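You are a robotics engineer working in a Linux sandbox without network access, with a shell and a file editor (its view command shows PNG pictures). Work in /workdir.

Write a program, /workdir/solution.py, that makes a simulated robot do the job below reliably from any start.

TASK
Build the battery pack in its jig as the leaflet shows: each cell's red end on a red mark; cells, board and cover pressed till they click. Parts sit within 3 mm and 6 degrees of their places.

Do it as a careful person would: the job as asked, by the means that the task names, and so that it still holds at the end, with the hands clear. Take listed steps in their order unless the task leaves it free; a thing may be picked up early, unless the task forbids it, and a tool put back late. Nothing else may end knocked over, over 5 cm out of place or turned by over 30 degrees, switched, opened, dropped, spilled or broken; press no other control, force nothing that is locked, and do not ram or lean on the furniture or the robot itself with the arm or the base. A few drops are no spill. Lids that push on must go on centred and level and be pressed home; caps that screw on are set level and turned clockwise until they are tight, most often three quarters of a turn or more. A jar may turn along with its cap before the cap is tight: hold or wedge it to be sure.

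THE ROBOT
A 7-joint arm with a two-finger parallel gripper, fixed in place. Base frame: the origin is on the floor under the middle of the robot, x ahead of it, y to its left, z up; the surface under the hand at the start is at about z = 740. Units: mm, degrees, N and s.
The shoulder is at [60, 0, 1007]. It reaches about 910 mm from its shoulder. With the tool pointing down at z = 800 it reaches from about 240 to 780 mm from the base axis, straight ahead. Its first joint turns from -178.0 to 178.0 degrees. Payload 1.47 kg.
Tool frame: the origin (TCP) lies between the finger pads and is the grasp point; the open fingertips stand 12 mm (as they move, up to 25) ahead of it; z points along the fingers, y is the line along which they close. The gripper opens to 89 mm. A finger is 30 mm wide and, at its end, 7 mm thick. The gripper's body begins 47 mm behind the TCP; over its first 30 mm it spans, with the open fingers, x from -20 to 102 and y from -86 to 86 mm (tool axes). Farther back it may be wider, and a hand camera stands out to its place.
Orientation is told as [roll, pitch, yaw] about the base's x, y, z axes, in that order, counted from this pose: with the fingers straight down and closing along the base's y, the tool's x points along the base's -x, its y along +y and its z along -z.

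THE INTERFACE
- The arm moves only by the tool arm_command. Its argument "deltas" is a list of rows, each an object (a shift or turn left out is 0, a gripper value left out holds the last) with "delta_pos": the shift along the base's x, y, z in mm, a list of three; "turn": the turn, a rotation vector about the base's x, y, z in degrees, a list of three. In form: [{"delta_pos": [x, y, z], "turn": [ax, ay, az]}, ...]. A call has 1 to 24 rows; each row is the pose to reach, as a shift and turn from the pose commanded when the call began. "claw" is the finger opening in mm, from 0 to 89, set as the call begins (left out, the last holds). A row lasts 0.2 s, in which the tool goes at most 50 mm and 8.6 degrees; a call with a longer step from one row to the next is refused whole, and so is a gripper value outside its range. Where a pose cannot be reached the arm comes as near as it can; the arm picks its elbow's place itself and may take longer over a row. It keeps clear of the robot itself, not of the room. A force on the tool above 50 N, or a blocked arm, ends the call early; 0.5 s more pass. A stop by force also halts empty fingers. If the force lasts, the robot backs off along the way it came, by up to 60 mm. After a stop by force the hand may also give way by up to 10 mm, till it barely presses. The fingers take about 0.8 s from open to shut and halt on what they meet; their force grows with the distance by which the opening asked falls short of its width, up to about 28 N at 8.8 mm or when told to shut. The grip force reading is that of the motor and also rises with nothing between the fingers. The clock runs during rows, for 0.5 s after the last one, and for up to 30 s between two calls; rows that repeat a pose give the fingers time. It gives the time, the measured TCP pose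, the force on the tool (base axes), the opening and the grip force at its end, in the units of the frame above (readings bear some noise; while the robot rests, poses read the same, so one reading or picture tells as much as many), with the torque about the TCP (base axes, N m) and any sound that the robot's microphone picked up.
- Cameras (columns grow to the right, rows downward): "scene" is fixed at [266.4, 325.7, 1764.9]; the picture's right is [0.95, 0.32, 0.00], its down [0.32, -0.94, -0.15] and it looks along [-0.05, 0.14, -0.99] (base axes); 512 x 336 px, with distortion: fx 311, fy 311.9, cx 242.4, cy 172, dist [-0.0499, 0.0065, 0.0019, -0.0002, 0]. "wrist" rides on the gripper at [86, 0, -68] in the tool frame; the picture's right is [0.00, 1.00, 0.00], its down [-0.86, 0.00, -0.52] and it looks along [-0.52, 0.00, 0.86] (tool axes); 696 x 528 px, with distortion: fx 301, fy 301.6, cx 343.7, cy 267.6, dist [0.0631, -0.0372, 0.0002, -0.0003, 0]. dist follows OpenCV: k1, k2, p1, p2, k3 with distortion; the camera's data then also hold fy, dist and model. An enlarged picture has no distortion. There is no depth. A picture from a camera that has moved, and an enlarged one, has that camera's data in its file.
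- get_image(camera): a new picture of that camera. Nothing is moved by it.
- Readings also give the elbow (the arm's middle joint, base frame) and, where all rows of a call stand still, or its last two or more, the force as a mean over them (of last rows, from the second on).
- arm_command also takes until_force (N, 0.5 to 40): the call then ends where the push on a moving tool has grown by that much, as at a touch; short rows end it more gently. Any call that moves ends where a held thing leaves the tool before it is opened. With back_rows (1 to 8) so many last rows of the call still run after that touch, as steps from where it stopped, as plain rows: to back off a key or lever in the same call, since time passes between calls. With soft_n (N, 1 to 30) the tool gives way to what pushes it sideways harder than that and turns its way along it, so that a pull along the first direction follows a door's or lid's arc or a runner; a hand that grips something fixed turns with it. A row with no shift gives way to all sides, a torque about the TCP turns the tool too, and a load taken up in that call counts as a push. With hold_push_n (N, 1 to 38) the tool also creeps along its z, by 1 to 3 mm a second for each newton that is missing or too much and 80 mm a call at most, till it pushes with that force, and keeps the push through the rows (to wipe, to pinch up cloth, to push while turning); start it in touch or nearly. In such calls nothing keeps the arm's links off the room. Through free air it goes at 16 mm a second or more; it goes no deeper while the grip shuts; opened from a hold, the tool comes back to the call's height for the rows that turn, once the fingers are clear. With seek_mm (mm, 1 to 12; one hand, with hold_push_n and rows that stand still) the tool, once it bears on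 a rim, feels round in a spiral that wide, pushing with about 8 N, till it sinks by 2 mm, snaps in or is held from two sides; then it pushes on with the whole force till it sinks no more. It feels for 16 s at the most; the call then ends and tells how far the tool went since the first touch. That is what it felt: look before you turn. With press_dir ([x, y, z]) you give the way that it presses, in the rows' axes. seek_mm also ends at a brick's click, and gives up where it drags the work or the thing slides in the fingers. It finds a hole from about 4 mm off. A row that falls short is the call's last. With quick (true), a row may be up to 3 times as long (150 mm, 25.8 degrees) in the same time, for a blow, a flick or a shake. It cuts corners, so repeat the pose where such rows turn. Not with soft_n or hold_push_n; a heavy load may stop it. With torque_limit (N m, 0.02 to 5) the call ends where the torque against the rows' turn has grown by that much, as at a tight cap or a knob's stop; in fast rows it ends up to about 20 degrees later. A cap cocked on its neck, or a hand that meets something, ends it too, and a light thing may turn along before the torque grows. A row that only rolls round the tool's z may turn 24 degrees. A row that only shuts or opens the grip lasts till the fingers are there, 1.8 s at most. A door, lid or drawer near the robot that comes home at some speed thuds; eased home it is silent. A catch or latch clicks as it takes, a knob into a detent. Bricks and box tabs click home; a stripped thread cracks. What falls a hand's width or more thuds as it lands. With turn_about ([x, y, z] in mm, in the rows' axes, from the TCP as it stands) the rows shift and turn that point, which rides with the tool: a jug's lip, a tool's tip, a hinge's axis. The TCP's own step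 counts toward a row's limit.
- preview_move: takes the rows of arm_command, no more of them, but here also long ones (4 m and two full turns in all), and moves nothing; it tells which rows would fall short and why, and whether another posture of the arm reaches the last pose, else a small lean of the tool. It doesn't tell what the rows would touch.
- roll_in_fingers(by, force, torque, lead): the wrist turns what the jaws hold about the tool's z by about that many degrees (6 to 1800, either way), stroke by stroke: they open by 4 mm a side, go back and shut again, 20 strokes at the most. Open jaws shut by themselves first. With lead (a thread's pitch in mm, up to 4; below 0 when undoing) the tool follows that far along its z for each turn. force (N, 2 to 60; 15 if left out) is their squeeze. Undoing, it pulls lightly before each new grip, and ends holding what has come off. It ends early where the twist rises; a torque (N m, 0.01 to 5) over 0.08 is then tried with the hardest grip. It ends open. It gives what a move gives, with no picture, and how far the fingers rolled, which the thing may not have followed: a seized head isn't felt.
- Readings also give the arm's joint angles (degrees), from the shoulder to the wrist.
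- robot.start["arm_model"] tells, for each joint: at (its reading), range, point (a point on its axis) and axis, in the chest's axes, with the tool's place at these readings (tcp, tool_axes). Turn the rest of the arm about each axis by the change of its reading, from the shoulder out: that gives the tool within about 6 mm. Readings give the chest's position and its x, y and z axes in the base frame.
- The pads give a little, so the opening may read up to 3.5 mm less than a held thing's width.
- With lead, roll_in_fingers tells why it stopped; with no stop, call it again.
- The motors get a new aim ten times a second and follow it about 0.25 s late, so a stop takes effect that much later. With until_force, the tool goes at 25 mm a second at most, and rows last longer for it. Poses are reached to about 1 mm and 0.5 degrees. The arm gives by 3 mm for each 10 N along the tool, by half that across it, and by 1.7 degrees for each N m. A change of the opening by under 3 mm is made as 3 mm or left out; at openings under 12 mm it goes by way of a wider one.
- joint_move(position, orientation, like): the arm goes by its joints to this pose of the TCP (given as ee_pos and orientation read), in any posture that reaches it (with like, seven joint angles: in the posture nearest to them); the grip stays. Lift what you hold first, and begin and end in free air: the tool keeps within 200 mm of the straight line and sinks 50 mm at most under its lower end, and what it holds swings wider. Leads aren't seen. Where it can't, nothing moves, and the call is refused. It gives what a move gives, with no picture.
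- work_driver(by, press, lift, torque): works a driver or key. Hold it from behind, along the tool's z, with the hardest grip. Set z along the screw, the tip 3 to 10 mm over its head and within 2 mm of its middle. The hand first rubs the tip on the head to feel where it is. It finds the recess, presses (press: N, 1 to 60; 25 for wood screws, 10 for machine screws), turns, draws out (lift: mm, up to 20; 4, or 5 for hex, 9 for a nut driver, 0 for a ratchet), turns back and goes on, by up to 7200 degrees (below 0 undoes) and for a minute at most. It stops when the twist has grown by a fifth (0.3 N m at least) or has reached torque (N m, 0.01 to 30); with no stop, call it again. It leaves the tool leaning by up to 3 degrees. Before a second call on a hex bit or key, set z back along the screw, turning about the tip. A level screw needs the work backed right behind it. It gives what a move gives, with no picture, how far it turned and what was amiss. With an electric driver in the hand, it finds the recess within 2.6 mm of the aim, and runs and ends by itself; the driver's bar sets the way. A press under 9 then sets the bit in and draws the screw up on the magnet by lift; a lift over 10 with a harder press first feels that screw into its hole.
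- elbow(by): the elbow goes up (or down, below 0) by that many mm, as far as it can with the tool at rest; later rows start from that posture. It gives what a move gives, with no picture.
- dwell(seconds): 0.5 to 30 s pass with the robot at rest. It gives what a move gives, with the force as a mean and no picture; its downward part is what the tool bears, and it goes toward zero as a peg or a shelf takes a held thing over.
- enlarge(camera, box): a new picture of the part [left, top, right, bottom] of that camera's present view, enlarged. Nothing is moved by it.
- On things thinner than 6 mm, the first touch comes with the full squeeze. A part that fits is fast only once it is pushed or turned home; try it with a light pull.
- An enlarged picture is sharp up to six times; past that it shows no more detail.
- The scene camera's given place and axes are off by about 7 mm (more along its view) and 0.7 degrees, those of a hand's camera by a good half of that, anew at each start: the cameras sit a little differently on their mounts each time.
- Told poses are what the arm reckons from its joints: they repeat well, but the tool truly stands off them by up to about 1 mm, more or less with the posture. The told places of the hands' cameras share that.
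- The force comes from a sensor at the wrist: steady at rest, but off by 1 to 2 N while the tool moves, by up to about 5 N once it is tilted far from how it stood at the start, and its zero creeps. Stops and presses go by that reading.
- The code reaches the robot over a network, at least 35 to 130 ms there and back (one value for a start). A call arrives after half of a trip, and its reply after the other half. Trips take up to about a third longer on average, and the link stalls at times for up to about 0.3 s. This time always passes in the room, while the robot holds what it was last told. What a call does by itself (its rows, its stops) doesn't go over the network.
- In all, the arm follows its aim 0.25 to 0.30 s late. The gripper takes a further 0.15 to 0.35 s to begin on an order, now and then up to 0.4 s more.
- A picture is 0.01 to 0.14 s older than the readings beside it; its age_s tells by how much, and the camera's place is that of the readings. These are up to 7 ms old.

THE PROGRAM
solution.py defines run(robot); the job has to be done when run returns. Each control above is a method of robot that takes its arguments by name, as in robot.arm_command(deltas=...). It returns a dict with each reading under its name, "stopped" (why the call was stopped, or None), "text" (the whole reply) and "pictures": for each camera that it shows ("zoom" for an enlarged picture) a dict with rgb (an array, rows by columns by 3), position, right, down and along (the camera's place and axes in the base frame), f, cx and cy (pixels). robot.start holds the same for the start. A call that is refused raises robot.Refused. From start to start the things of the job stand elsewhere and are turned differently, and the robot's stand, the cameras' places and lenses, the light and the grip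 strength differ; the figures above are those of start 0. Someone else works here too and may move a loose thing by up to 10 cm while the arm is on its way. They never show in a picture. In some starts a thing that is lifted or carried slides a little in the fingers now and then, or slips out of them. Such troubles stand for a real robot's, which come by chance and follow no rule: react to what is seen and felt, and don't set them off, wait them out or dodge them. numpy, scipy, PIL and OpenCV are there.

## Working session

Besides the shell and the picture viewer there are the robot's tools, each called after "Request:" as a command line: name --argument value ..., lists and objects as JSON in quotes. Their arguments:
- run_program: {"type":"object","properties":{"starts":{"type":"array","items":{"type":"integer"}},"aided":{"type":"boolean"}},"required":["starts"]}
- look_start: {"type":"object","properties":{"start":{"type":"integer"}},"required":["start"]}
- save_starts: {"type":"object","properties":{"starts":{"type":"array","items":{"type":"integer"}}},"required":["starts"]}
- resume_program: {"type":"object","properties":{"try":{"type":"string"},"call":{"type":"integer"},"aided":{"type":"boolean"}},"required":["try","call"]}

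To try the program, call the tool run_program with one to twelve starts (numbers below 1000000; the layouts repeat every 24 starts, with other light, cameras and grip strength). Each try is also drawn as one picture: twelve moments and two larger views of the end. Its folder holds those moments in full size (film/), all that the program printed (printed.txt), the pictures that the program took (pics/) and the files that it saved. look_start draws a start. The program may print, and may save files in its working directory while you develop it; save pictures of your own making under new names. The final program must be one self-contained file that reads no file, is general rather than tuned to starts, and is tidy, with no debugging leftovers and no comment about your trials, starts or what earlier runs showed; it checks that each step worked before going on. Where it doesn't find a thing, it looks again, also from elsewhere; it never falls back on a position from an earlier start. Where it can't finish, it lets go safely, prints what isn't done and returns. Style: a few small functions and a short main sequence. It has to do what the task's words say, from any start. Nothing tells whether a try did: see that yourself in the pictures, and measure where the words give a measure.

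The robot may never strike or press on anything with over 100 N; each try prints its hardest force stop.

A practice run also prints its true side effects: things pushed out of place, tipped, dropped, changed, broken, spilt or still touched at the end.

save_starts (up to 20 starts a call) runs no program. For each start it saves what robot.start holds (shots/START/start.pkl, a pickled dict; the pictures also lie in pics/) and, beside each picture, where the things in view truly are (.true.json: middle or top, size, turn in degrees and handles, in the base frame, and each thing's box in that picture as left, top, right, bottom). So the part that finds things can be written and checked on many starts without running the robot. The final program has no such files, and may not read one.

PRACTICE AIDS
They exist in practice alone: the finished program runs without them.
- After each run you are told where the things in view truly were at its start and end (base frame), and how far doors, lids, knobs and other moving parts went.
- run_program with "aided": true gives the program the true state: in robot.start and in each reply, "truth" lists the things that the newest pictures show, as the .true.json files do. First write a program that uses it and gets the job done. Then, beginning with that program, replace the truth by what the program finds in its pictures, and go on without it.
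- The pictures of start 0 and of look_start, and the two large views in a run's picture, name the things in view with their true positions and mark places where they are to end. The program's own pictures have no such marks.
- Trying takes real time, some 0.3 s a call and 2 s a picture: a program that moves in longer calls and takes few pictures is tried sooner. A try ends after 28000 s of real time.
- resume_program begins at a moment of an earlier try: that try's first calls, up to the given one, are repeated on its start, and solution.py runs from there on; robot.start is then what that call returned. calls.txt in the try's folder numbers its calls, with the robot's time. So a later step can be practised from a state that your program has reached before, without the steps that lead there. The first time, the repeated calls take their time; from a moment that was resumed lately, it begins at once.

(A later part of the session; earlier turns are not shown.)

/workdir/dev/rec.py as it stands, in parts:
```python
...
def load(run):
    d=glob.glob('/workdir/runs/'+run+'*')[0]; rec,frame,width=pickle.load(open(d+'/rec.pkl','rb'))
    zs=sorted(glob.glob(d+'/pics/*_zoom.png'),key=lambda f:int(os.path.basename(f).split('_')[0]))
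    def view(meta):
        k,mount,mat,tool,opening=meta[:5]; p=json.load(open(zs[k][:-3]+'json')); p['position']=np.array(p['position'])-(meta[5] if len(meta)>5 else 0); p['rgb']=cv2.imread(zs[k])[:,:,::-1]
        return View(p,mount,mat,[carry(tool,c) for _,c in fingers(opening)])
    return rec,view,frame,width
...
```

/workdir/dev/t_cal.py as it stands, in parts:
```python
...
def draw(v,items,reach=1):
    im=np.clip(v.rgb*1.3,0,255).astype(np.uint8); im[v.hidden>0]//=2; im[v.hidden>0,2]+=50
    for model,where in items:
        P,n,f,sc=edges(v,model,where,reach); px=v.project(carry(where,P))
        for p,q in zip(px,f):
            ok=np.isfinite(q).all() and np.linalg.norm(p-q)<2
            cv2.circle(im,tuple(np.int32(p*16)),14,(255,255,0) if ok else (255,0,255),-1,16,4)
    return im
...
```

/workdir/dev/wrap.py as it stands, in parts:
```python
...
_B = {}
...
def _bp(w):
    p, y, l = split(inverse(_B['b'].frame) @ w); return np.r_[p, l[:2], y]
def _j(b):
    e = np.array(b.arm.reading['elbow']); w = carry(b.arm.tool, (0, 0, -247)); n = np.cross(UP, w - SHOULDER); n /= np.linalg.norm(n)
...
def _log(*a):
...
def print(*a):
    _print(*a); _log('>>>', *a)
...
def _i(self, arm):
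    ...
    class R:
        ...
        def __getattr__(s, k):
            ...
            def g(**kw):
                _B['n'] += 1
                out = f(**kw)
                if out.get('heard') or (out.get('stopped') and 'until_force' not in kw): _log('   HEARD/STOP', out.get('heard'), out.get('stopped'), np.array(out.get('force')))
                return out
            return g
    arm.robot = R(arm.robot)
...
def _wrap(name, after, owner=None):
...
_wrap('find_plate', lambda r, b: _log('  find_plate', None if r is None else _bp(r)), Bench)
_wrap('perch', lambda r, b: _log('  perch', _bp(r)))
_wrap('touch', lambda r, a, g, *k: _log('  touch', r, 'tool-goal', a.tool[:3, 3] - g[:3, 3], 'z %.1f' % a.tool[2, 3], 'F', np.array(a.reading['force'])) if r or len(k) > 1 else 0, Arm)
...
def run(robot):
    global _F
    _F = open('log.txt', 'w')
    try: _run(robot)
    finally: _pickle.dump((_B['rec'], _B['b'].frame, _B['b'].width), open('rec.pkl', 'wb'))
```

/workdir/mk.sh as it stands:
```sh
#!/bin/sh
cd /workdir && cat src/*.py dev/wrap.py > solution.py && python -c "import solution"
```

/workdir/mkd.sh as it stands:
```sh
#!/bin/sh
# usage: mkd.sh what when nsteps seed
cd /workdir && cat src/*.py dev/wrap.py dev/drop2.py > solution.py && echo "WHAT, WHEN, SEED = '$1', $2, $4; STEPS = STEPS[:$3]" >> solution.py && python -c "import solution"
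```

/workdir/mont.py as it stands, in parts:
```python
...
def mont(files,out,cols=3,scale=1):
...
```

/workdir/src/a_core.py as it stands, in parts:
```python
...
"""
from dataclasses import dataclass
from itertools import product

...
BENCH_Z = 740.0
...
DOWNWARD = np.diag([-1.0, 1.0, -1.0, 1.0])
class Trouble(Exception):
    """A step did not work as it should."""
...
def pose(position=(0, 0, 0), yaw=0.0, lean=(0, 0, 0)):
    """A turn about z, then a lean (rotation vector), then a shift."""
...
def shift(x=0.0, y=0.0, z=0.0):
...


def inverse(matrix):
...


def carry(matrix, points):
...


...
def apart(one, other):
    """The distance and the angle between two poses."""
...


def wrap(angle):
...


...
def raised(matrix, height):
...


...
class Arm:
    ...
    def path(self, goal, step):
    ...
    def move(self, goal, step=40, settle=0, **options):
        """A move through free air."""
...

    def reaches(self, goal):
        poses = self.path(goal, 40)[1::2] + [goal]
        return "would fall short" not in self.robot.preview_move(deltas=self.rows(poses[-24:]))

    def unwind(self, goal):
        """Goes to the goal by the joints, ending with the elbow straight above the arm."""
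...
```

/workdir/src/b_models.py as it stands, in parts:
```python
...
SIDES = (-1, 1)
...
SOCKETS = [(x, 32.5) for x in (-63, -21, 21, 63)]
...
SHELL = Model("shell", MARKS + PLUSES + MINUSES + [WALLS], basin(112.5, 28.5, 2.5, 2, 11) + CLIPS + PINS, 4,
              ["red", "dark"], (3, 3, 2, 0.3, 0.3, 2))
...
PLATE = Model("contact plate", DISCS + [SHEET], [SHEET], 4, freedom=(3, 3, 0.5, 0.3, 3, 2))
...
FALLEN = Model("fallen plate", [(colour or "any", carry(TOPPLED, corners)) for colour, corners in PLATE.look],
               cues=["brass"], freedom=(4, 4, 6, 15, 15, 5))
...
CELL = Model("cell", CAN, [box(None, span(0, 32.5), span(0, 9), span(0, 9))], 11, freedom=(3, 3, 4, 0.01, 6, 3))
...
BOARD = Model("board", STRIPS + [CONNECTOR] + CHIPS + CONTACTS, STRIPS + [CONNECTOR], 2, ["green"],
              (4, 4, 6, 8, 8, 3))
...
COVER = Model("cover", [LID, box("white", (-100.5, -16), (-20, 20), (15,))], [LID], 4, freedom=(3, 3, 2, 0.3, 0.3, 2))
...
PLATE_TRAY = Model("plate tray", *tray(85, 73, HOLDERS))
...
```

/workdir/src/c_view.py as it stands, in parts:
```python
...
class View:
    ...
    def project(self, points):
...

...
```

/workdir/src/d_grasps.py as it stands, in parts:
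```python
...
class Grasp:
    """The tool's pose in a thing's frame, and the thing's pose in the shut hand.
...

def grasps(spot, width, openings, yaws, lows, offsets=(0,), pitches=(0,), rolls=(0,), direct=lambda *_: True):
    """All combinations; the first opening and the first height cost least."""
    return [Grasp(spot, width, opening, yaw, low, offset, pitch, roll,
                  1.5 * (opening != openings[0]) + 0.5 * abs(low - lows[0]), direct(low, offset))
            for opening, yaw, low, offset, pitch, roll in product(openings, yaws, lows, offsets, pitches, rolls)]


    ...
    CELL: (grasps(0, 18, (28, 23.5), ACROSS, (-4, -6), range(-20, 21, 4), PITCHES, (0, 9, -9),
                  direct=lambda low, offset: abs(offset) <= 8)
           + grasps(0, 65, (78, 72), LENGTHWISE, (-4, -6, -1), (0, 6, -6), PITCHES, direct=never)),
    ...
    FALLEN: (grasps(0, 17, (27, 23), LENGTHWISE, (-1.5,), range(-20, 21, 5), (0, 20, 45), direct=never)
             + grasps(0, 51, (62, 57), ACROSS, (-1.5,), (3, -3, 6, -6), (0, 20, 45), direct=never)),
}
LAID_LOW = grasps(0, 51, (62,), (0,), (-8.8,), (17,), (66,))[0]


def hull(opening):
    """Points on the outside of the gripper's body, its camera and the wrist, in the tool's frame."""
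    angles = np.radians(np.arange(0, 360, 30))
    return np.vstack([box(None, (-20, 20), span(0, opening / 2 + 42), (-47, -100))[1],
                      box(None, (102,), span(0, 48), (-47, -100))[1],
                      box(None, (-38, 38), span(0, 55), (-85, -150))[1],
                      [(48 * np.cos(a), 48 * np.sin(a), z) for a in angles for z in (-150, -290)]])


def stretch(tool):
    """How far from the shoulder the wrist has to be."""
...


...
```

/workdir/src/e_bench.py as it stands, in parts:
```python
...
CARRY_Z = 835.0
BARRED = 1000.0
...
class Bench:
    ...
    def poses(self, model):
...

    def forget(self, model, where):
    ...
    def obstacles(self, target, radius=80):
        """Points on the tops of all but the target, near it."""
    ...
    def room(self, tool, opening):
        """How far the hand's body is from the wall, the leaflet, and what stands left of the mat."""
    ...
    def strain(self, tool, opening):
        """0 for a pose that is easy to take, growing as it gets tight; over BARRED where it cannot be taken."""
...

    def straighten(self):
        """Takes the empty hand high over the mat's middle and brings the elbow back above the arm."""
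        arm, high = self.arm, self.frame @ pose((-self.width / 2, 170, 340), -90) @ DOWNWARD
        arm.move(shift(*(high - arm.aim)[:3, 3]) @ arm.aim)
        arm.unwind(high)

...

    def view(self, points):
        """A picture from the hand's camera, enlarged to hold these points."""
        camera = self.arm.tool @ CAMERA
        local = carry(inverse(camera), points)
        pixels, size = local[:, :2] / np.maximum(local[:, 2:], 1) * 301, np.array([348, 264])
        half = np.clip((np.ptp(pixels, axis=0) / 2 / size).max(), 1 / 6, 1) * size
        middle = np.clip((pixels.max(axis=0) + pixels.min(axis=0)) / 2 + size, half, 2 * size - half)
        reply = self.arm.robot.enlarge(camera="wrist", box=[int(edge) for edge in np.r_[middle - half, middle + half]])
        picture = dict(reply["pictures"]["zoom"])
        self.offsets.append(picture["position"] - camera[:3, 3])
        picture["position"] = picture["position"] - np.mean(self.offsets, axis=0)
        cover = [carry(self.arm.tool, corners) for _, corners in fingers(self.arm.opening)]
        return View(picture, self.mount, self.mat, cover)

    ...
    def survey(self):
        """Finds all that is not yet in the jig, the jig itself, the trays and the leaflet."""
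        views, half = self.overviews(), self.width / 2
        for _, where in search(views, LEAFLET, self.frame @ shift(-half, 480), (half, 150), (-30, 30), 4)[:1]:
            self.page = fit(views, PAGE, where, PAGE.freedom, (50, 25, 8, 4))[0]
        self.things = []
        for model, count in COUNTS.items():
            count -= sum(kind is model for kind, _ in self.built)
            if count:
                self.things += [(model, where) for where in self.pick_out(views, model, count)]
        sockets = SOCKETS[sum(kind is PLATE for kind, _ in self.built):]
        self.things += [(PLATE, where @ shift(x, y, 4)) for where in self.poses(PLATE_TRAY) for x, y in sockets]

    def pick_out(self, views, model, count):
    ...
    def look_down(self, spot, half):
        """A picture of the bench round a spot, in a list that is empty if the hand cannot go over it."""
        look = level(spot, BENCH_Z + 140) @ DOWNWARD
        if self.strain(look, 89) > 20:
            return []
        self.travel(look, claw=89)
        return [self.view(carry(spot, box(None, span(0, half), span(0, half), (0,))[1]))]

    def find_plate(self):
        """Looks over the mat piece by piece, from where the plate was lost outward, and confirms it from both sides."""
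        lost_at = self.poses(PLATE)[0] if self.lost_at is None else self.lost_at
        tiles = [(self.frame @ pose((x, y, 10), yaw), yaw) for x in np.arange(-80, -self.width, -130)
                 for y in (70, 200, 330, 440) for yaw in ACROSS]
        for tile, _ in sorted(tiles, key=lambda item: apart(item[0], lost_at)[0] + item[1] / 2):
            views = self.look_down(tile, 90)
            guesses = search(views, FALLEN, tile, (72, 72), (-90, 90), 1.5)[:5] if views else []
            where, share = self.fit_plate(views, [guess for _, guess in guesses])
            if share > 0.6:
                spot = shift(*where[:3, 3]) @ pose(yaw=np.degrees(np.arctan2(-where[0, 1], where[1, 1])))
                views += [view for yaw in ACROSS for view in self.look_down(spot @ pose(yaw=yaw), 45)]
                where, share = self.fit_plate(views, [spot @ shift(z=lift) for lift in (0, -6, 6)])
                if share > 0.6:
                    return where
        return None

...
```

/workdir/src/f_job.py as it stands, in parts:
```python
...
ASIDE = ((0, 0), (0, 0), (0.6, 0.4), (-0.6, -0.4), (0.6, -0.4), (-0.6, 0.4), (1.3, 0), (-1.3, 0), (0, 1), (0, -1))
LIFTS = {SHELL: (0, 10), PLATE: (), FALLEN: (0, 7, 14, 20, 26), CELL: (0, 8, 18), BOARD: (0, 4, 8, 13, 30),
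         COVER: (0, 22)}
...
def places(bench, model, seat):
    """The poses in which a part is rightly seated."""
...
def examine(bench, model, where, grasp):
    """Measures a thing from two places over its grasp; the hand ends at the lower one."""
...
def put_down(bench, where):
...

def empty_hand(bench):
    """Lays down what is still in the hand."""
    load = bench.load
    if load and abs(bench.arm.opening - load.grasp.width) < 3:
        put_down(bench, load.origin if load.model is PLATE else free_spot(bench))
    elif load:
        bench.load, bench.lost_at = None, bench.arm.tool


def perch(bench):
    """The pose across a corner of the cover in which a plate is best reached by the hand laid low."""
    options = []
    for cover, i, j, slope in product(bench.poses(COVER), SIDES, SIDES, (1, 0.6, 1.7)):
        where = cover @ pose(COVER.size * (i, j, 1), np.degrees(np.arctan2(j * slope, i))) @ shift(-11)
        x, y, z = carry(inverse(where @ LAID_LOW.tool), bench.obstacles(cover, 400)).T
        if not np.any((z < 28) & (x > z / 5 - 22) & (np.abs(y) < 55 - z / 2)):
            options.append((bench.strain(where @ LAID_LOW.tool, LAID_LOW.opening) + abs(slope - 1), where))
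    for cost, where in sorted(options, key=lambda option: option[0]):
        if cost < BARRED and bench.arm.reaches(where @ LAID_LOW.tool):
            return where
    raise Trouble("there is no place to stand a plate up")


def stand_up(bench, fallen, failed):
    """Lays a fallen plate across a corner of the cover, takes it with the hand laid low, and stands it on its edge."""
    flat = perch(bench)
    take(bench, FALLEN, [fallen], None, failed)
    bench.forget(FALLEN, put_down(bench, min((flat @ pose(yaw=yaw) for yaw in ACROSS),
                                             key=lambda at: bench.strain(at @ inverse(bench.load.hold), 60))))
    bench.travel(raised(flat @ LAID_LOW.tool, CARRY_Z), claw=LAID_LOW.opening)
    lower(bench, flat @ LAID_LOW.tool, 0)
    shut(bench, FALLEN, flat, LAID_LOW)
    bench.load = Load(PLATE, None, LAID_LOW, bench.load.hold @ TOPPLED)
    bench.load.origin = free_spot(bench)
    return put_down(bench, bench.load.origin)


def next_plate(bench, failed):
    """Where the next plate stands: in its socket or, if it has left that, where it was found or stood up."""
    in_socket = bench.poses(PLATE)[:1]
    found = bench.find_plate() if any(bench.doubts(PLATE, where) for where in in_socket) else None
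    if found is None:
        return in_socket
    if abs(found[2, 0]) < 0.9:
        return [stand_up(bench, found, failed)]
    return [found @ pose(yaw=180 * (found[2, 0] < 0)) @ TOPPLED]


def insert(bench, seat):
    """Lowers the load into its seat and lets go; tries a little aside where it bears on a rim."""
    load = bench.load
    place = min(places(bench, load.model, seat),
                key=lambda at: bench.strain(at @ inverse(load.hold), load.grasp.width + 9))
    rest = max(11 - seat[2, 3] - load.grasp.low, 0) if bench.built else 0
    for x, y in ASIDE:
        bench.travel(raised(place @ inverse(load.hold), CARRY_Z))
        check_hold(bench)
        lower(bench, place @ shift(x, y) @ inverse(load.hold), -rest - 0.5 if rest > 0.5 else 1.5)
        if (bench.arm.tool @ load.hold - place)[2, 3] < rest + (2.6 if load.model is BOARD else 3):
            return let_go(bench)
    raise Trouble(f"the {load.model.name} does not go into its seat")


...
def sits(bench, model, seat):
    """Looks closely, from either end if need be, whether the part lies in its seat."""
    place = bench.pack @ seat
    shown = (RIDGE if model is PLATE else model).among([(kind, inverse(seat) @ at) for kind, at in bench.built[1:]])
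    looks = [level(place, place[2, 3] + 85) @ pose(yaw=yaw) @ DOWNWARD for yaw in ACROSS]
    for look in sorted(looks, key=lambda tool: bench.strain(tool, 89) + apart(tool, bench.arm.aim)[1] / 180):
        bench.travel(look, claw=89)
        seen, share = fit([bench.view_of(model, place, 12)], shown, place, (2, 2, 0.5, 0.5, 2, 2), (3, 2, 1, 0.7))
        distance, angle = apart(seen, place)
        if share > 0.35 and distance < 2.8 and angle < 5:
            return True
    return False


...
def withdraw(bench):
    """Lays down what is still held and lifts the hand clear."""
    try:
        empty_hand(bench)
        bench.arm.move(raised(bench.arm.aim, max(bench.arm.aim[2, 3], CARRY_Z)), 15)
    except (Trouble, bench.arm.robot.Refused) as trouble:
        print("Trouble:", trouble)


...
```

```bash
cd /workdir; python - <<'E'
p='src/e_bench.py'; s=open(p).read()
s=s.replace('''        sockets = SOCKETS[sum(kind is PLATE for kind, _ in self.built):]
        self.things += [(PLATE, where @ shift(x, y, 4)) for where in self.poses(PLATE_TRAY) for x, y in sockets]
''','''
    def expect_plates(self):
        """Takes the plates that are not yet in the pack to stand in their sockets; they are used in turn."""
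        sockets = SOCKETS[sum(kind is PLATE for kind, _ in self.built):]
        self.things = [(kind, where) for kind, where in self.things if kind is not PLATE]
        self.things += [(PLATE, where @ shift(x, y, 4)) for where in self.poses(PLATE_TRAY) for x, y in sockets]
''')
s=s.replace('''        tiles = [(self.frame @ pose((x, y, 10), yaw), yaw) for x in np.arange(-80, -self.width, -130)
                 for y in (70, 200, 330, 440) for yaw in ACROSS]
''','''        stagger = self.surveys % 3 * 20
        tiles = [(self.frame @ pose((x - stagger, y - stagger, 10), yaw), yaw)
                 for x in np.arange(-70, -self.width, -130) for y in (80, 210, 340, 450) for yaw in ACROSS]
''')
s=s.replace("lost_at = self.poses(PLATE)[0] if self.lost_at is None else self.lost_at","lost_at = self.jig if self.lost_at is None else self.lost_at")
open(p,'w').write(s)

p='src/d_grasps.py'; s=open(p).read()
s=s.replace("(62, 57), ACROSS, (-1.5,), (3, -3, 6, -6), (0, 20, 45), direct=never)","(62, 57), ACROSS, (-1.5,), (0, 3, -3, 6, -6), (0, 20, 45), direct=never, extra=4)")
s=s.replace("rolls=(0,), direct=lambda *_: True):","rolls=(0,), direct=always, extra=0):")
s=s.replace("                  1.5 * (opening != openings[0]) + 0.5 * abs(low - lows[0]), direct(low, offset))","                  extra + 1.5 * (opening != openings[0]) + 0.5 * abs(low - lows[0]), direct(offset))")
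s=s.replace("direct=lambda low, offset: abs(offset) <= 8","direct=lambda offset: abs(offset) <= 8")
s=s.replace("(-8.8,), (17,), (66,)","(-8.8,), (18,), (66,)")
open(p,'w').write(s)
E
python - <<'E'
p='/workdir/src/d_grasps.py'; s=open(p).read()
a=s.index('def grasps('); b=s.index('def hull(')
s=s[:a]+'''def grasps(spot, width, openings, yaws, lows, offsets=(0,), pitches=(0,), rolls=(0,), direct=True, extra=0):
    """All combinations; the first opening and the first height cost least."""
    return [Grasp(spot, width, opening, yaw, low, offset, pitch, roll,
                  extra + 1.5 * (opening != openings[0]) + 0.5 * abs(low - lows[0]), direct)
            for opening, yaw, low, offset, pitch, roll in product(openings, yaws, lows, offsets, pitches, rolls)]


ACROSS, LENGTHWISE = (0, 180), (90, -90)
PITCHES = (0, 8, -8, 16, -16, 23, -23, 30, -30)
GRASPS = {
    SHELL: grasps(0, 57, (72, 65), ACROSS, (3.5,), (0, 20, -20)),
    PLATE: grasps(0, 51, (62,), ACROSS, (7.5, 6), pitches=(0, -8, 8, -16, -21, -26)),
    CELL: (grasps(0, 18, (28, 23.5), ACROSS, (-4, -6), range(-8, 9, 4), PITCHES, (0, 9, -9))
           + grasps(0, 18, (28, 23.5), ACROSS, (-4, -6), (-20, -16, -12, 12, 16, 20), PITCHES, (0, 9, -9), direct=False)
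           + grasps(0, 65, (78, 72), LENGTHWISE, (-4, -6, -1), (0, 6, -6), PITCHES, direct=False)),
    BOARD: (grasps(14, 12.5, (28, 20), ACROSS, (3, 5.5), (0, 6, -6), PITCHES)
            + grasps(14, 30, (42, 37), LENGTHWISE, (4, 6.5), (0, 5, -5), PITCHES, (0, 8, -8), direct=False)),
    COVER: grasps(0, 57, (72, 65), ACROSS, (4,), (0, 20, -20)),
    FALLEN: (grasps(0, 17, (27, 23), LENGTHWISE, (-1.5,), range(-20, 21, 5), (0, 20, 45), direct=False)
             + grasps(0, 51, (62, 57), ACROSS, (-1.5,), (0, 3, -3, 6, -6), (0, 20, 45), direct=False, extra=4)),
}
LAID_LOW = grasps(0, 51, (62,), (0,), (-8.8,), (18,), (66,))[0]


'''+s[b:]
open(p,'w').write(s)

p='/workdir/src/f_job.py'; s=open(p).read()
a=s.index('def perch('); b=s.index('def stand_up(')
s=s[:a]+'''def perch(bench):
    """The pose over a corner or an edge of the cover in which a plate is best reached by the hand laid low."""
    if not bench.poses(COVER):
        raise Trouble("the cover is not in sight")
    cover = examine(bench, COVER, bench.poses(COVER)[0], GRASPS[COVER][0])
    points, options = bench.obstacles(cover, 400), []
    for end, (along, across, yaw, inward) in product(ACROSS, PERCHES):
        where = cover @ pose(yaw=end) @ pose(COVER.size * (along, across, 1), yaw) @ shift(-inward)
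        tool = where @ LAID_LOW.tool
        x, y, z = carry(inverse(tool), points).T
        if not np.any((z < 28) & (x > z / 5 - 22) & (np.abs(y) < 55 - z / 2)) and stretch(tool) > 270:
            options.append((bench.strain(tool, LAID_LOW.opening) - inward / 3, where))
    for cost, where in sorted(options, key=lambda option: option[0]):
        if cost < BARRED / 2 and bench.arm.reaches(raised(where @ LAID_LOW.tool, CARRY_Z)):
            return where
    raise Trouble("there is no place to stand a plate up")


'''+s[b:]
s=s.replace('''LIFTS = {''','''PERCHES = ([(1, side, side * yaw, 11) for side in SIDES for yaw in (45, 30, 60)]
           + [(1, 0, 0, 3)] + [(along, 1, 90, 3) for along in (0, 0.6, -0.6)])
LIFTS = {''',1)
s=s.replace('"""Lays a fallen plate across a corner of the cover,','"""Lays a fallen plate on the edge of the cover,')
s=s.replace('''    in_socket = bench.poses(PLATE)[:1]
''','''    bench.expect_plates()
    in_socket = bench.poses(PLATE)[:1]
''')
s=s.replace('''    place = min(places(bench, load.model, seat),
                key=lambda at: bench.strain(at @ inverse(load.hold), load.grasp.width + 9))
''','''    goals = [place @ inverse(load.hold) for place in places(bench, load.model, seat)]
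    place = bench.easiest(goals, load.grasp.width + 9)[0] @ load.hold
''')
s=s.replace('''    bench.forget(FALLEN, put_down(bench, min((flat @ pose(yaw=yaw) for yaw in ACROSS),
                                             key=lambda at: bench.strain(at @ inverse(bench.load.hold), 60))))
''','''    goal = bench.easiest([flat @ pose(yaw=yaw) @ inverse(bench.load.hold) for yaw in ACROSS], 60)[0]
    bench.forget(FALLEN, put_down(bench, goal @ bench.load.hold))
''')
s=s.replace('''    for look in sorted(looks, key=lambda tool: bench.strain(tool, 89) + apart(tool, bench.arm.aim)[1] / 180):
''','''    for look in bench.easiest(looks, 89):
''')
s=s.replace("if share > 0.35 and distance < 2.8 and angle < 5:","if share > 0.37 and distance < (2 if model is PLATE else 2.8) and angle < 5:")
open(p,'w').write(s)
p='/workdir/src/e_bench.py'; s=open(p).read()
s=s.replace('''    def straighten(self):''','''    def easiest(self, tools, opening):
        """The tool's poses in the order of their strain, or else of how far the hand has to turn."""
        return sorted(tools, key=lambda tool: self.strain(tool, opening) + apart(tool, self.arm.aim)[1] / 180)

    def straighten(self):''')
open(p,'w').write(s)
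p='/workdir/dev/wrap.py'; s=open(p).read()
s=s.replace("out.get('stopped'), np.array(out.get('force')))","out.get('stopped'), np.array(out.get('force')), out.get('joint angles'))")
s=s.replace("                return out\n","                _B.setdefault('J', []).append((_B['n'], k, out.get('joint angles'), out.get('elbow'), out.get('ee_pos')))\n                return out\n")
s=s.replace("open('rec.pkl', 'wb'))","open('rec.pkl', 'wb')); _pickle.dump(_B['J'], open('joints.pkl', 'wb'))")
s=s.replace("_wrap('perch'","_wrap('straighten', lambda r, b: _log('  straighten', _j(b)), Bench)\n_wrap('perch'")
open(p,'w').write(s)
E
cd /workdir; ./mkd.sh "contact plate" "(1,2)" 3 0
```

```text
(no output)
```

Request:
run_program --starts '[18,20,23]'

```text
start 18: the program ran to its end; ended at 787 s after 450 calls; force stops 0; side effects: none; picture: runs/028_start18/film.png
truly, at the start (base frame, mm): battery jig middle [495.0, 40.0, 749.0], turned -90.0 degrees; battery shell middle [374.0, 121.0, 756.0], turned -89.0 degrees; contact plate middle [566.0, -155.0, 753.0], turned -94.0 degrees; contact plate middle [563.0, -197.0, 753.0], turned -94.0 degrees; contact plate middle [560.0, -239.0, 753.0], turned -94.0 degrees; contact plate middle [557.0, -281.0, 753.0], turned -94.0 degrees; protection board middle [493.0, -347.0, 746.0], turned -1.0 degrees; battery cover middle [286.0, 119.0, 751.0], turned -89.0 degrees; lithium cell middle [646.0, -359.0, 749.0], turned -15.0 degrees; lithium cell middle [371.0, -308.0, 749.0], turned 73.0 degrees; lithium cell middle [275.0, -328.0, 749.0], turned 160.0 degrees; lithium cell middle [396.0, -96.0, 753.0], turned -90.0 degrees; lithium cell middle [334.0, -193.0, 753.0], turned -17.0 degrees; plate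 tray middle [530.0, -216.0, 746.0], turned -94.0 degrees; cell tray middle [344.0, -146.0, 747.0], turned -90.0 degrees; battery leaflet middle [767.0, 12.0, 873.0], turned -77.0 degrees
truly, at the end (base frame, mm): battery jig middle [495.0, 40.0, 749.0], turned -90.0 degrees; battery shell middle [495.0, 40.0, 764.0], turned -90.0 degrees; contact plate middle [494.0, 144.0, 763.0], turned -90.0 degrees; contact plate middle [309.0, 188.0, 760.0], turned 1.0 degrees; contact plate middle [560.0, -239.0, 753.0], turned -94.0 degrees; contact plate middle [556.0, -281.0, 753.0], turned -94.0 degrees; protection board middle [493.0, -347.0, 746.0], turned -1.0 degrees; battery cover middle [286.0, 119.0, 751.0], turned -89.0 degrees; lithium cell middle [219.0, -196.0, 749.0], turned -81.0 degrees; lithium cell middle [646.0, -359.0, 749.0], turned -15.0 degrees; lithium cell middle [371.0, -308.0, 749.0], turned 73.0 degrees; lithium cell middle [275.0, -328.0, 749.0], turned 160.0 degrees; lithium cell middle [396.0, -96.0, 753.0], turned -90.0 degrees; lithium cell middle [334.0, -193.0, 753.0], turned -17.0 degrees; cell tray middle [344.0, -147.0, 747.0], turned -90.0 degrees; plate tray middle [529.0, -216.0, 746.0], turned -94.0 degrees
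truly, parts that move: print key slides from 0 (shut) to 2 (open) mm: -0 at the start, -0 to -0 on the way, -0 at the end
Trouble: a move was stopped: stopped in row 5: the held thing left the tool; the commanded pose is now the measured one
Trouble: TEST DROP at 0.67
Trouble: the contact plate is not where it was seen
Trouble: a move was stopped: stopped in row 10: the held thing left the tool; the commanded pose is now the measured one
Trouble: TEST DROP at 0.65
Trouble: the contact plate is not where it was seen
Trouble: a move was stopped: stopped in row 11: the held thing left the tool; the commanded pose is now the measured one
Trouble: the fingers met something at the fallen plate
Trouble: a pose is out of reach
Trouble: it found no way there; nothing moved
Trouble: a pose is out of reach
Trouble: a pose is out of reach
Trouble: a pose is out of reach
Not done: contact plate

start 20: the program ran to its end; ended at 370 s after 226 calls; force stops 0; side effects: none; picture: runs/028_start20/film.png
truly, at the start (base frame, mm): battery jig middle [60.0, 545.0, 749.0], turned 0.0 degrees; battery shell middle [-16.0, 404.0, 756.0], turned -2.0 degrees; contact plate middle [267.0, 668.0, 753.0], turned -11.0 degrees; contact plate middle [308.0, 660.0, 753.0], turned -11.0 degrees; contact plate middle [349.0, 652.0, 753.0], turned -11.0 degrees; contact plate middle [391.0, 643.0, 753.0], turned -11.0 degrees; protection board middle [421.0, 408.0, 746.0], turned -36.0 degrees; battery cover middle [-19.0, 316.0, 751.0], turned -2.0 degrees; lithium cell middle [213.0, 380.0, 753.0], turned 179.0 degrees; lithium cell middle [384.0, 310.0, 749.0], turned -102.0 degrees; lithium cell middle [131.0, 677.0, 749.0], turned 137.0 degrees; lithium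 cell middle [459.0, 619.0, 749.0], turned -101.0 degrees; lithium cell middle [196.0, 267.0, 749.0], turned -176.0 degrees; lithium cell middle [11.0, 650.0, 749.0], turned -58.0 degrees; cell tray middle [255.0, 380.0, 747.0], turned 0.0 degrees; shell tray middle [-18.0, 360.0, 743.0], turned -2.0 degrees
truly, at the end (base frame, mm): battery jig middle [60.0, 545.0, 749.0], turned 0.0 degrees; battery shell middle [60.0, 545.0, 764.0], turned 0.0 degrees; contact plate middle [-43.0, 544.0, 763.0], turned 0.0 degrees; contact plate middle [26.0, 545.0, 763.0], turned 0.0 degrees; protection board middle [421.0, 408.0, 746.0], turned -36.0 degrees; battery cover middle [-19.0, 316.0, 751.0], turned -2.0 degrees; lithium cell middle [213.0, 380.0, 753.0], turned 179.0 degrees; lithium cell middle [384.0, 310.0, 749.0], turned -102.0 degrees; lithium cell middle [132.0, 678.0, 749.0], turned 136.0 degrees; lithium cell middle [459.0, 619.0, 749.0], turned -101.0 degrees; lithium cell middle [196.0, 267.0, 749.0], turned -176.0 degrees; lithium cell middle [11.0, 650.0, 749.0], turned -58.0 degrees; shell tray middle [-18.0, 360.0, 743.0], turned -2.0 degrees; cell tray middle [255.0, 380.0, 747.0], turned 0.0 degrees; battery leaflet middle [110.0, 841.0, 873.0], turned 2.0 degrees; label printer middle [-238.0, 705.0, 802.0], turned 0.0 degrees
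truly, parts that move: print key slides from 0 (shut) to 2 (open) mm: -0 at the start, -0 to -0 on the way, -0 at the end
Trouble: TEST DROP at 0.67
Trouble: the contact plate is not where it was seen
Trouble: TEST DROP at 0.28
Trouble: the contact plate is not where it was seen
The battery pack is built.

start 23: the program ran to its end; ended at 1726 s after 921 calls; force stops 0; side effects: none; picture: runs/028_start23/film.png
truly, at the start (base frame, mm): battery jig middle [346.0, 477.0, 749.0], turned -44.0 degrees; battery shell middle [254.0, 417.0, 756.0], turned -45.0 degrees; contact plate middle [563.0, 362.0, 753.0], turned -45.0 degrees; contact plate middle [592.0, 333.0, 753.0], turned -45.0 degrees; contact plate middle [622.0, 303.0, 753.0], turned -45.0 degrees; contact plate middle [652.0, 273.0, 753.0], turned -45.0 degrees; protection board middle [493.0, 386.0, 746.0], turned -142.0 degrees; battery cover middle [191.0, 354.0, 751.0], turned -45.0 degrees; lithium cell middle [344.0, 185.0, 753.0], turned -45.0 degrees; lithium cell middle [278.0, 236.0, 749.0], turned -152.0 degrees; lithium cell middle [381.0, 222.0, 753.0], turned 135.0 degrees; lithium cell middle [451.0, 151.0, 753.0], turned -45.0 degrees; lithium cell middle [751.0, 320.0, 749.0], turned 4.0 degrees; lithium cell middle [621.0, 126.0, 749.0], turned 53.0 degrees; shell tray middle [223.0, 385.0, 743.0], turned -45.0 degrees; print key middle [288.0, 726.0, 831.0], slid to -0.0 (shut 0.0, open 2.0)
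truly, at the end (base frame, mm): battery jig middle [346.0, 477.0, 749.0], turned -44.0 degrees; battery shell middle [346.0, 477.0, 764.0], turned -44.0 degrees; contact plate middle [271.0, 549.0, 763.0], turned -44.0 degrees; contact plate middle [393.0, 451.0, 769.0], turned -42.0 degrees; contact plate middle [622.0, 303.0, 753.0], turned -45.0 degrees; contact plate middle [652.0, 273.0, 753.0], turned -45.0 degrees; protection board middle [493.0, 386.0, 746.0], turned -142.0 degrees; battery cover middle [191.0, 354.0, 751.0], turned -45.0 degrees; lithium cell middle [344.0, 185.0, 753.0], turned -45.0 degrees; lithium cell middle [278.0, 236.0, 749.0], turned -152.0 degrees; lithium cell middle [381.0, 222.0, 753.0], turned 135.0 degrees; lithium cell middle [451.0, 151.0, 753.0], turned -45.0 degrees; lithium cell middle [751.0, 320.0, 749.0], turned 4.0 degrees; lithium cell middle [621.0, 126.0, 749.0], turned 53.0 degrees; plate tray middle [585.0, 295.0, 746.0], turned -45.0 degrees; battery leaflet middle [653.0, 604.0, 873.0], turned -53.0 degrees
truly, parts that move: print key slides from 0 (shut) to 2 (open) mm: -0 at the start, -0 to -0 on the way, -0 at the end
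Trouble: TEST DROP at 0.74
Trouble: the contact plate is not where it was seen
Trouble: the fingers did not shut on the fallen plate
Trouble: TEST DROP at 0.83
Trouble: the contact plate is not where it was seen
Trouble: the contact plate is not where it was seen
Trouble: the contact plate is not where it was seen
Trouble: the contact plate is not where it was seen
Trouble: no contact plate is in sight and in reach
Trouble: the contact plate is not where it was seen
Trouble: the contact plate is not where it was seen
Trouble: no contact plate is in sight and in reach
Not done: contact plate
```

```bash
cd /workdir; f(){ grep -v "survey\|sits False\|locate jig\|inspect\|locate cover" runs/028_start$1/log.txt | sed 's/; the commanded pose is now the measured one//; s/stopped in //; s/moved \[.*//' | cut -c1-200; }; f 18 | sed -n '12,75p'; echo; f 23 | sed -n '8,60p' | grep -v straighten
```

```text
  106 #64   straighten J[-11, -33, 0, 128, 0, 85, -11] el -2
  111 #68   locate contact plate share 0.77 [-242.8  372.     4.2    0.1    0.8   -3.6] 
  116 #71   took contact plate w 51.2 cost 0.0 direct [ 0.   0.  30.3  0.   0.   0. ] dev [ 0.1  0.  -0.1] room 66 stretch 454 F [0.  0.5 0.4] J[-7, 28, -11, 114, 10, 39, -110] el 24
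  121 #75 >>> Trouble: TEST DROP at 0.67
  148 #90   locate contact plate share 0.00 [-242.1  373.5    4.1    0.     0.    -3.5] 
  148 #90 >>> Trouble: the contact plate is not where it was seen
  186 #113   find_plate [-417.6  405.2    0.2   -1.9   13.2    7.8]
  195 #119   perch [-584.   114.7   19.    -0.     0.    91.4]
  204 #125   locate fallen plate share 0.68 [-417.3  405.4   -0.     0.    -0.     7.7] 
  213 #129   touch True tool-goal [0.4 0.3 1.7] z 765.7 F [0.5 0.5 0.9]
  215 #130   took fallen plate w 17.2 cost 6.0 STAGE [ 0.  0. 24.  0.  0. 90.] dev [0.3 0.  1.9] room 58 stretch 465 F [0.1 0.2 1.1] J[43, 41, -46, 109, 40, 47, 148] el 117
  216 #132    HEARD/STOP None row 10: the held thing left the tool [0.7 0.4 0.3] [74.8, -16.5, -49.7, 152.7, -20.4, 39.3, 147.7]
  219 #132 >>> Trouble: a move was stopped: row 10: the held thing left the tool
  235 #140   straighten J[-11, -32, 0, 128, 0, 85, -11] el -1
  253 #149   straighten J[-11, -33, 0, 128, 0, 85, -11] el -2
  265 #155   find_plate [-534.7  192.3    4.2   -6.6    2.8   63.7]
  272 #160   perch [-584.1  114.6   19.    -0.     0.    91.4]
  277 #165   locate fallen plate share 0.67 [-534.1  191.5    4.    -0.     0.    63.6] 
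  281 #167   touch True tool-goal [ 0.3 -0.2  1.1] z 769.1 F [0.1 0.2 0.7]
  282 #168   took fallen plate w 17.2 cost 7.5 STAGE [  0. -10.  24.   0.   0. -90.] dev [-0.   0.   1.4] room 47 stretch 271 F [0.4 0.2 1.3] J[33, 2, -11, 154, 1, 24, -42] el 2
  295 #173   touch True tool-goal [0.4 0.6 2. ] z 784.4 F [0.  0.9 1.1]
  311 #181   touch False tool-goal [ 0.1 -0.1  0.4] z 773.6 F [-0.1 -0.1 -0.1]
  312 #182   took fallen plate w 51.2 cost 12.6 direct [22.4  0.  14.2  0.  66.   0. ] dev [-0.2  0.   0.5] room 18 stretch 503 F [0.3 0.2 0.2] J[55, 55, -41, 98, 38, 112, 172] el 116
  323 #186   touch True tool-goal [ 0.1 -0.8  2.4] z 775.6 F [0.  0.  0.8]
  332 #191   straighten J[-11, -33, 0, 128, 0, 85, -11] el -2
  336 #195   locate contact plate share 0.65 [-517.9  175.3    3.9   -0.     1.3 -178.1] 
  341 #198   took contact plate w 51.2 cost 0.0 direct [ 0.   0.  30.3  0.   0.   0. ] dev [-0.7  0.   0.5] room 64 stretch 256 F [0.1 0.4 0.6] J[-32, -3, 54, 157, 9, 24, 102] el 12
  345 #201   hold contact plate share 0.81 [ 1.3  0.1 -1.2 -0.1 -2.9  0.1] w 51.2 
  349 #203   touch True tool-goal [0.9 0.5 2.1] z 789.8 F [ 2.6  1.8 -0.6]
  354 #208 sits True contact plate share 0.87 [ 0.2  0.7 -0.   0.  -0.1  0.3]
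  361 #212   straighten J[-11, -33, 0, 128, 0, 85, -11] el -2
  366 #216   locate contact plate share 0.59 [-201.   368.6    4.2    0.1    0.7   -3.5] 
  371 #219   took contact plate w 51.2 cost 0.0 direct [ 0.   0.  30.3  0.   0.   0. ] dev [-0.2  0.  -0.2] room 66 stretch 465 F [0.2 0.6 0.6] J[-10, 30, -13, 112, 11, 40, -116] el 29
  376 #223 >>> Trouble: TEST DROP at 0.65
  403 #238   locate contact plate share 0.00 [-200.1  371.1    4.1    0.     0.    -3.5] 
  403 #238 >>> Trouble: the contact plate is not where it was seen
  435 #257   find_plate [-350.9  360.7    7.7  -17.5   -0.6    0.8]
  444 #263   perch [-583.8  114.    19.1   -0.     0.1   91.6]
  451 #268   locate fallen plate share 0.67 [-350.9  359.3    7.9  -16.4   -1.     0.6] 
  456 #271   took fallen plate w 17.2 cost 6.0 STAGE [  0.   0.  24.   0.   0. -90.] dev [-0.3  0.   2.1] room 22 stretch 500 F [1.  2.6 4.7] J[26, 40, -36, 102, 22, 64, -20] el 84
  466 #275   touch True tool-goal [-0.   0.   1.5] z 784.7 F [0.2 0.7 0.4]
  489 #284   touch False tool-goal [ 0.1 -0.3  0.2] z 773.4 F [0.7 0.2 0.1]
  490 #285   took fallen plate w 51.2 cost 12.6 direct [22.4  0.  14.2  0.  66.   0. ] dev [-0.1  0.   0.3] room 18 stretch 502 F [0.2 0.2 0.1] J[-9, 51, 34, 102, 0, 95, -151] el -103
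  499 #289    HEARD/STOP None row 11: the held thing left the tool [0.5 0.2 0. ] [-23.4, -1.3, 3.3, 141.4, 18.4, 58.2, 17.2]
  502 #289 >>> Trouble: a move was stopped: row 11: the held thing left the tool
  532 #307   find_plate [-371.9  188.8    0.     1.3    0.1   13.4]
  541 #313   perch [-583.6  113.8   19.    -0.     0.    91.7]
  546 #318   locate fallen plate share 0.55 [-372.6  188.6   -1.8    2.7  -11.1   12.9] 
  559 #323   touch True tool-goal [-3.2 12.5  9.4] z 771.4 F [-1.1 -0.1  2.4]
  559 #323 >>> Trouble: the fingers met something at the fallen plate
  592 #342   find_plate [-371.8  189.    -0.5   -0.9    1.6   12.9]
  600 #348   perch [-583.8  113.7   19.    -0.     0.    91.7]
  606 #353   locate fallen plate share 0.72 [-372.1  189.    -0.     0.    -0.    13.1] 
  613 #356   straighten J[-10, -33, -1, 128, 0, 84, -11] el -3
  622 #360   took fallen plate w 51.2 cost 17.2 STAGE [ -7.9   0.   25.3  -0.  -45.  180. ] dev [-0.5  0.   1.7] room 31 stretch 253 F [0.2 1.3 3.9] J[-79, -34, 106, 157, -26, 27, 128] el 151
  633 #364   touch True tool-goal [0.3 0.2 1.9] z 785.7 F [0.2 1.1 0.6]
  647 #372 >>> Trouble: a pose is out of reach
  654 #377 >>> Trouble: it found no way there; nothing moved
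  662 #379   straighten J[-11, -33, 0, 128, 0, 84, -11] el -1
  781 #443 >>> Trouble: a pose is out of reach
  784 #446 >>> Trouble: a pose is out of reach
  786 #449 >>> Trouble: a pose is out of reach
  787 #450 >>> Not done: contact plate

   71 #46   locate contact plate share 0.96 [-247.9  351.1    4.5    0.     0.2   -0.3] 
   76 #49   took contact plate w 51.2 cost 0.0 direct [ 0.   0.  30.3  0.   0.   0. ] dev [0.4 0.  0.3] room 67 stretch 543 F [-0.5 -0.3  0. ] J[14, 46, 28, 89, -26, 52, -85] el -68
   82 #53 >>> Trouble: TEST DROP at 0.74
  114 #69   locate contact plate share 0.00 [-248.3  352.     4.2    0.    -0.    -0.4] 
  114 #69 >>> Trouble: the contact plate is not where it was seen
  183 #106   find_plate [-434.3  296.5   23.4  -16.2   20.8 -111.9]
  188 #111   perch [-506.3  111.    19.     0.     0.    89.6]
  194 #116   locate fallen plate share 0.98 [-434.3  296.7   23.4  -12.5   19.3 -112.2] 
  200 #120 >>> Trouble: the fingers did not shut on the fallen plate
  273 #157   find_plate [-431.4  298.3   14.8    1.3   -0.2   92.4]
  279 #162   perch [-506.4  111.    19.1    0.     0.    89.6]
  286 #167   locate fallen plate share 0.63 [-431.4  298.    15.5   -3.    -0.5   92.1] 
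  292 #170   took fallen plate w 51.2 cost 16.8 STAGE [ -4.9   0.   25.3  -0.  -45.  180. ] dev [-0.5  0.   0.5] room 48 stretch 350 F [0.4 0.  2.3] J[-92, -36, 142, 137, -21, -31, 38] el 79
  300 #174   touch True tool-goal [0.9 0.1 3.4] z 786.4 F [ 0.7 -0.1  1. ]
  325 #183   touch False tool-goal [0.  0.3 0.1] z 773.3 F [-0.3 -0.7 -0.8]
  326 #184   took fallen plate w 51.2 cost 12.6 direct [22.4  0.  14.2  0.  66.   0. ] dev [0.1 0.  0.2] room 18 stretch 606 F [-0.4 -0.8 -0.7] J[43, 66, 26, 65, -2, 115, -156] el -59
  337 #188   touch True tool-goal [-0.6  0.1  1.4] z 774.5 F [-0.1  0.4  0.2]
  349 #196   locate contact plate share 0.46 [-506.4  171.6    4.     0.     1.9   -0.3] 
  354 #199   took contact plate w 51.2 cost 0.0 direct [  0.    0.   30.3   0.    0.  180. ] dev [0.2 0.  0.3] room 63 stretch 378 F [ 0.2 -0.1  0.7] J[71, 17, -6, 132, 8, 31, 103] el 11
  357 #202   hold contact plate share 0.78 [-2.2  0.  -0.9  0.   2.5  0. ] w 51.2 SLID
  362 #204   touch False tool-goal [-0.4  0.6 -0.2] z 787.1 F [-1.7  1.8  0.1]
  366 #209 sits True contact plate share 0.87 [ 0.2 -0.  -0.  -0.  -0.1 -0.3]
  375 #215   locate contact plate share 0.75 [-206.1  350.7    4.2    0.     0.5   -0.3] 
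  380 #218   took contact plate w 51.2 cost 0.0 direct [ 0.   0.  30.3  0.   0.   0. ] dev [ 0.1  0.  -0. ] room 66 stretch 552 F [-0.1 -0.4  0.7] J[24, 44, 10, 86, -8, 50, -98] el -24
  386 #222 >>> Trouble: TEST DROP at 0.83
  414 #237   locate contact plate share 0.00 [-206.3  351.9    4.2    0.    -0.    -0.3] 
  414 #237 >>> Trouble: the contact plate is not where it was seen
  614 #339   find_plate None
  618 #343   locate contact plate share 0.00 [-205.6  352.     4.1    0.    -0.    -0.3] 
  618 #343 >>> Trouble: the contact plate is not where it was seen
  829 #456   find_plate None
  833 #460   locate contact plate share 0.00 [-204.7  352.5    4.1    0.     0.    -0.3] 
  833 #460 >>> Trouble: the contact plate is not where it was seen
 1003 #547   find_plate None
 1011 #552   locate contact plate share 0.00 [-206.1  352.     4.2    0.    -0.    -0.3] 
 1011 #552 >>> Trouble: the contact plate is not where it was seen
 1162 #630   find_plate [-152.   495.8   15.9   66.3   67.1  -42.7]
 1162 #630 >>> Trouble: no contact plate is in sight and in reach
 1386 #743   find_plate None
 1398 #750   locate contact plate share 0.00 [-204.8  352.3    4.     0.     0.    -0.3] 
 1398 #750 >>> Trouble: the contact plate is not where it was seen
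 1562 #836   find_plate None
 1566 #840   locate contact plate share 0.00 [-206.2  351.9    4.2    0.    -0.    -0.3] 
 1566 #840 >>> Trouble: the contact plate is not where it was seen
 1724 #920   find_plate [-152.2  495.6   16.3   66.3   66.9  -42.4]
```

```bash
cd /workdir/dev; python - <<'E'
from rec import *
J=pickle.load(open('/workdir/runs/028_start18/joints.pkl','rb'))
for j in J:
    if 364<=j[0]<=379 or j[0]>=438: print(j[0],j[1][:7],np.round(j[2]).astype(int) if j[2] else None,np.round(j[4]) if j[4] else '')
rec,view,frame,width=load('028_start23'); c=np.array([393,451,769.]); ims=[]; seen=set()
for r in rec:
    if r['by']=='fit_plate' or r['by']=='<listcomp>':
        for m in r['views']:
            if r['n']>230 and m[0] not in seen and np.linalg.norm(m[3][:2,3]-c[:2])<75:
                seen.add(m[0]); v=view(m); p=v.project(c); s=np.linalg.norm(v.project(c+v.camera[:3,0]*45)-p)
                ims.append(tag(cv2.resize(cv2.getRectSubPix(draw(v,[]),(int(2*s),int(2*s)),tuple(map(float,p))),(300,300),interpolation=cv2.INTER_AREA),'%d'%r['n']))
mont(ims[:4],'/workdir/pics/a.png',4,1)
E
```

```text
364 arm_com [  33  -10   21  170 -108   32  155] [301. 188. 786.]
365 arm_com [  33  -10   21  170 -108   32  155] [301. 188. 786.]
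366 arm_com [ 32 -21  20 172 -98  27 143] [300. 188. 814.]
367 arm_com [ 33 -29  18 175 -88  24 130] [300. 187. 835.]
368 arm_com [  33  -30  -64  163 -172    7  133] [384. -61. 835.]
369 arm_com [  10   50  -28   90 -170  -84   22] [385. -62. 835.]
370 arm_com [   6   59  -21   79 -174  -95    6] [385. -62. 835.]
371 arm_com [   5   59  -21   79 -174  -95    6] [384. -62. 835.]
372 arm_com [   5   59  -21   79 -174  -95    6] [384. -62. 835.]
373 arm_com [  95   17 -113   98 -162  -82  154] [ 394.    6. 1109.]
374 arm_com [  94   23 -117   98 -156  -84  155] [ 395.    9. 1120.]
375 enlarge None 
376 arm_com [  93   24 -129  111 -155  -78  139] [ 364.  -61. 1080.]
378 arm_com [  93   24 -129  111 -155  -78  139] [ 365.  -61. 1080.]
379 joint_m [-11 -33   0 128   0  84 -11] [ 364.  -62. 1080.]
438 arm_com [  -4  -32  -53  150  -32   54 -124] [ 233. -286.  880.]
439 enlarge None 
440 arm_com [-42 -42  -2 167  -2  55  26] [ 233. -171.  880.]
441 arm_com [-57 -45  15 168  12  57  26] [ 233. -163.  880.]
442 arm_com [-57 -45  15 168  13  57  28] [ 234. -163.  880.]
443 arm_com [-57 -45  15 168  13  57  28] [ 234. -163.  880.]
444 arm_com [-57 -45  15 167  13  58  27] [ 236. -162.  885.]
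445 arm_com [-56 -45  15 166  12  58  26] [ 240. -161.  889.]
446 arm_com [-56 -46  14 166  12  59  25] [ 241. -161.  892.]
447 arm_com [-56 -46  14 166  12  59  26] [ 242. -160.  893.]
448 arm_com [-56 -46  14 166  12  59  26] [ 242. -160.  893.]
449 arm_com [-56 -46  14 166  12  59  26] [ 242. -160.  893.]
450 arm_com [-56 -46  14 166  12  59  26] [ 242. -160.  893.]
```

View /workdir/pics/a.png

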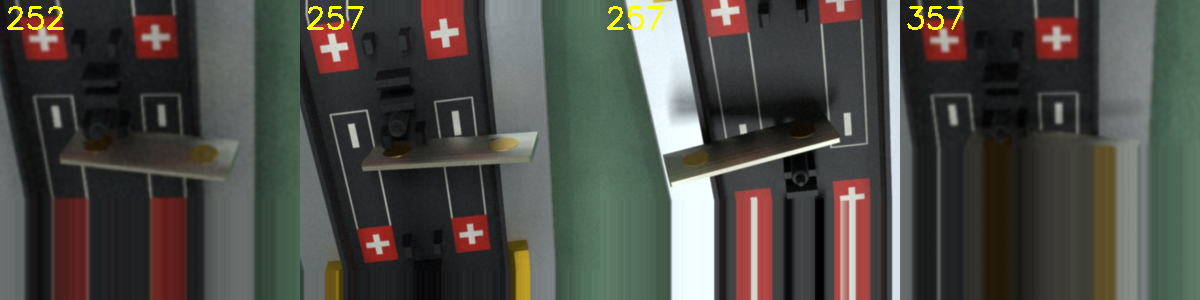

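```bash
cd /workdir; python - <<'E'
p='src/e_bench.py'; s=open(p).read()
a=s.index('    def straighten(self):'); b=s.index('    def view(self, points):')
s=s[:a]+'''    def rise(self):
        if self.arm.aim[2, 3] < CARRY_Z - 5:
            self.arm.move(raised(self.arm.aim, CARRY_Z), 15)

    def straighten(self):
        """Takes the empty hand high over the mat's middle and brings the arm back into its plain posture."""
        arm, high = self.arm, self.frame @ pose((-self.width / 2, 170, 340), -90) @ DOWNWARD
        self.rise()
        with suppress(Trouble):
            arm.move(shift(*(high - arm.aim)[:3, 3]) @ arm.aim)
        arm.unwind(high)

    def travel(self, goal, **options):
        """Rises, then goes to the goal; by way of the mat's middle if the straight way is too tight."""
        arm = self.arm
        self.rise()
        if not self.load and (arm.is_twisted() or not arm.reaches(goal)):
            self.straighten()
        opening = max(arm.opening, options.get("claw", 0))
        way = [self.room(tool, opening) for tool in [arm.aim] + arm.path(goal, 20)]
        if min(way) < min(20, way[0] - 1, way[-1] - 1) or not arm.reaches(goal):
            for via in (arm.aim.copy(), goal.copy()):
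                via[:3, 3] = carry(self.frame, (-self.width / 2, 190, max(via[2, 3], CARRY_Z) - BENCH_Z))
                arm.move(via)
        elif options.get("claw", 0) > arm.opening and self.room(arm.aim, opening) < 20:
            arm.move(goal)
        arm.move(goal, settle=2, **options)

'''+s[b:]
s=s.replace("        if self.strain(look, 89) > 20:\n","        if self.strain(look, 89) > 20 or stretch(look) < 230:\n")
open(p,'w').write(s)
p='src/a_core.py'; s=open(p).read()
s=s.replace("from dataclasses import dataclass\n","from contextlib import suppress\nfrom dataclasses import dataclass\n")
s=s.replace('''    def reaches(self, goal):
''','''    def is_twisted(self):
        """Whether the elbow has wandered far aside or the wrist has flipped."""
        joints = self.reading["joint angles"]
        return abs(joints[2]) > 55 or abs(joints[4]) > 100

    def reaches(self, goal):
''')
open(p,'w').write(s)
p='src/f_job.py'; s=open(p).read()
s=s.replace('''                empty_hand(bench)
                bench.survey()
''','''                empty_hand(bench)
                bench.straighten()
                bench.survey()
''')
s=s.replace("if cost < BARRED / 2 and bench.arm.reaches(raised(where @ LAID_LOW.tool, CARRY_Z)):","if cost < BARRED / 2:")
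s=s.replace('''    for cost, where in sorted(options, key=lambda option: option[0]):
        if cost < BARRED / 2:
            return where
    raise Trouble("there is no place to stand a plate up")
''','''    cost, where = min(options, key=lambda option: option[0], default=(BARRED, None))
    if cost > BARRED / 2:
        raise Trouble("there is no place to stand a plate up")
    return where
''')
s=s.replace('''        bench.arm.move(raised(bench.arm.aim, max(bench.arm.aim[2, 3], CARRY_Z)), 15)
''','''        bench.rise()
''')
open(p,'w').write(s)
p='dev/wrap.py'; s=open(p).read()
s=s.replace("_wrap('perch'","_wrap('reaches', lambda r, a, g: r or _log('  NOREACH', _bp(g @ DOWNWARD), _j(_B['b'])), Arm)\n_wrap('perch'")
open(p,'w').write(s)
E
./mk.sh; cat dev/sum.py
```

```text
import sys,glob,re
for d in sorted(glob.glob('/workdir/runs/%s*'%sys.argv[1]),key=lambda d:int(d.split('start')[1])):
    L=open(d+'/log.txt').read().split('\n'); out=[]; prev=''
    for l in L:
        l=re.sub(r'\s+',' ',l).strip()
        m=re.search(r'touch True tool-goal \[ ?(\S+) +(\S+) +(\S+) ?\]',l)
        if 'Trouble' in l or 'SLID' in l or 'Not done' in l or 'thud' in l or ('HEARD/STOP' in l and 'snap' not in l and 'left the' not in l) or ('sits False' in l and 'inspect' not in prev): out.append(l[:int(sys.argv[2]) if len(sys.argv)>2 else 130])
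        elif m and float(m.group(3))>(8.5 if "hold" not in prev else 4.5): out.append('blk%s:%s'%(l.split()[1],m.group(3)))
        prev=l
    t=[l for l in L if l.strip()][-1].split()
    print('==',d.split('/')[-1],'BUILT' if 'is built' in ''.join(L) else 'FAILED',t[0],t[1],'stage',''.join(L).count('STAGE'),' '.join(o for o in out if o.startswith('blk')))
    for o in [o for o in out if not o.startswith('blk')][:14]: print('    ',o)
```

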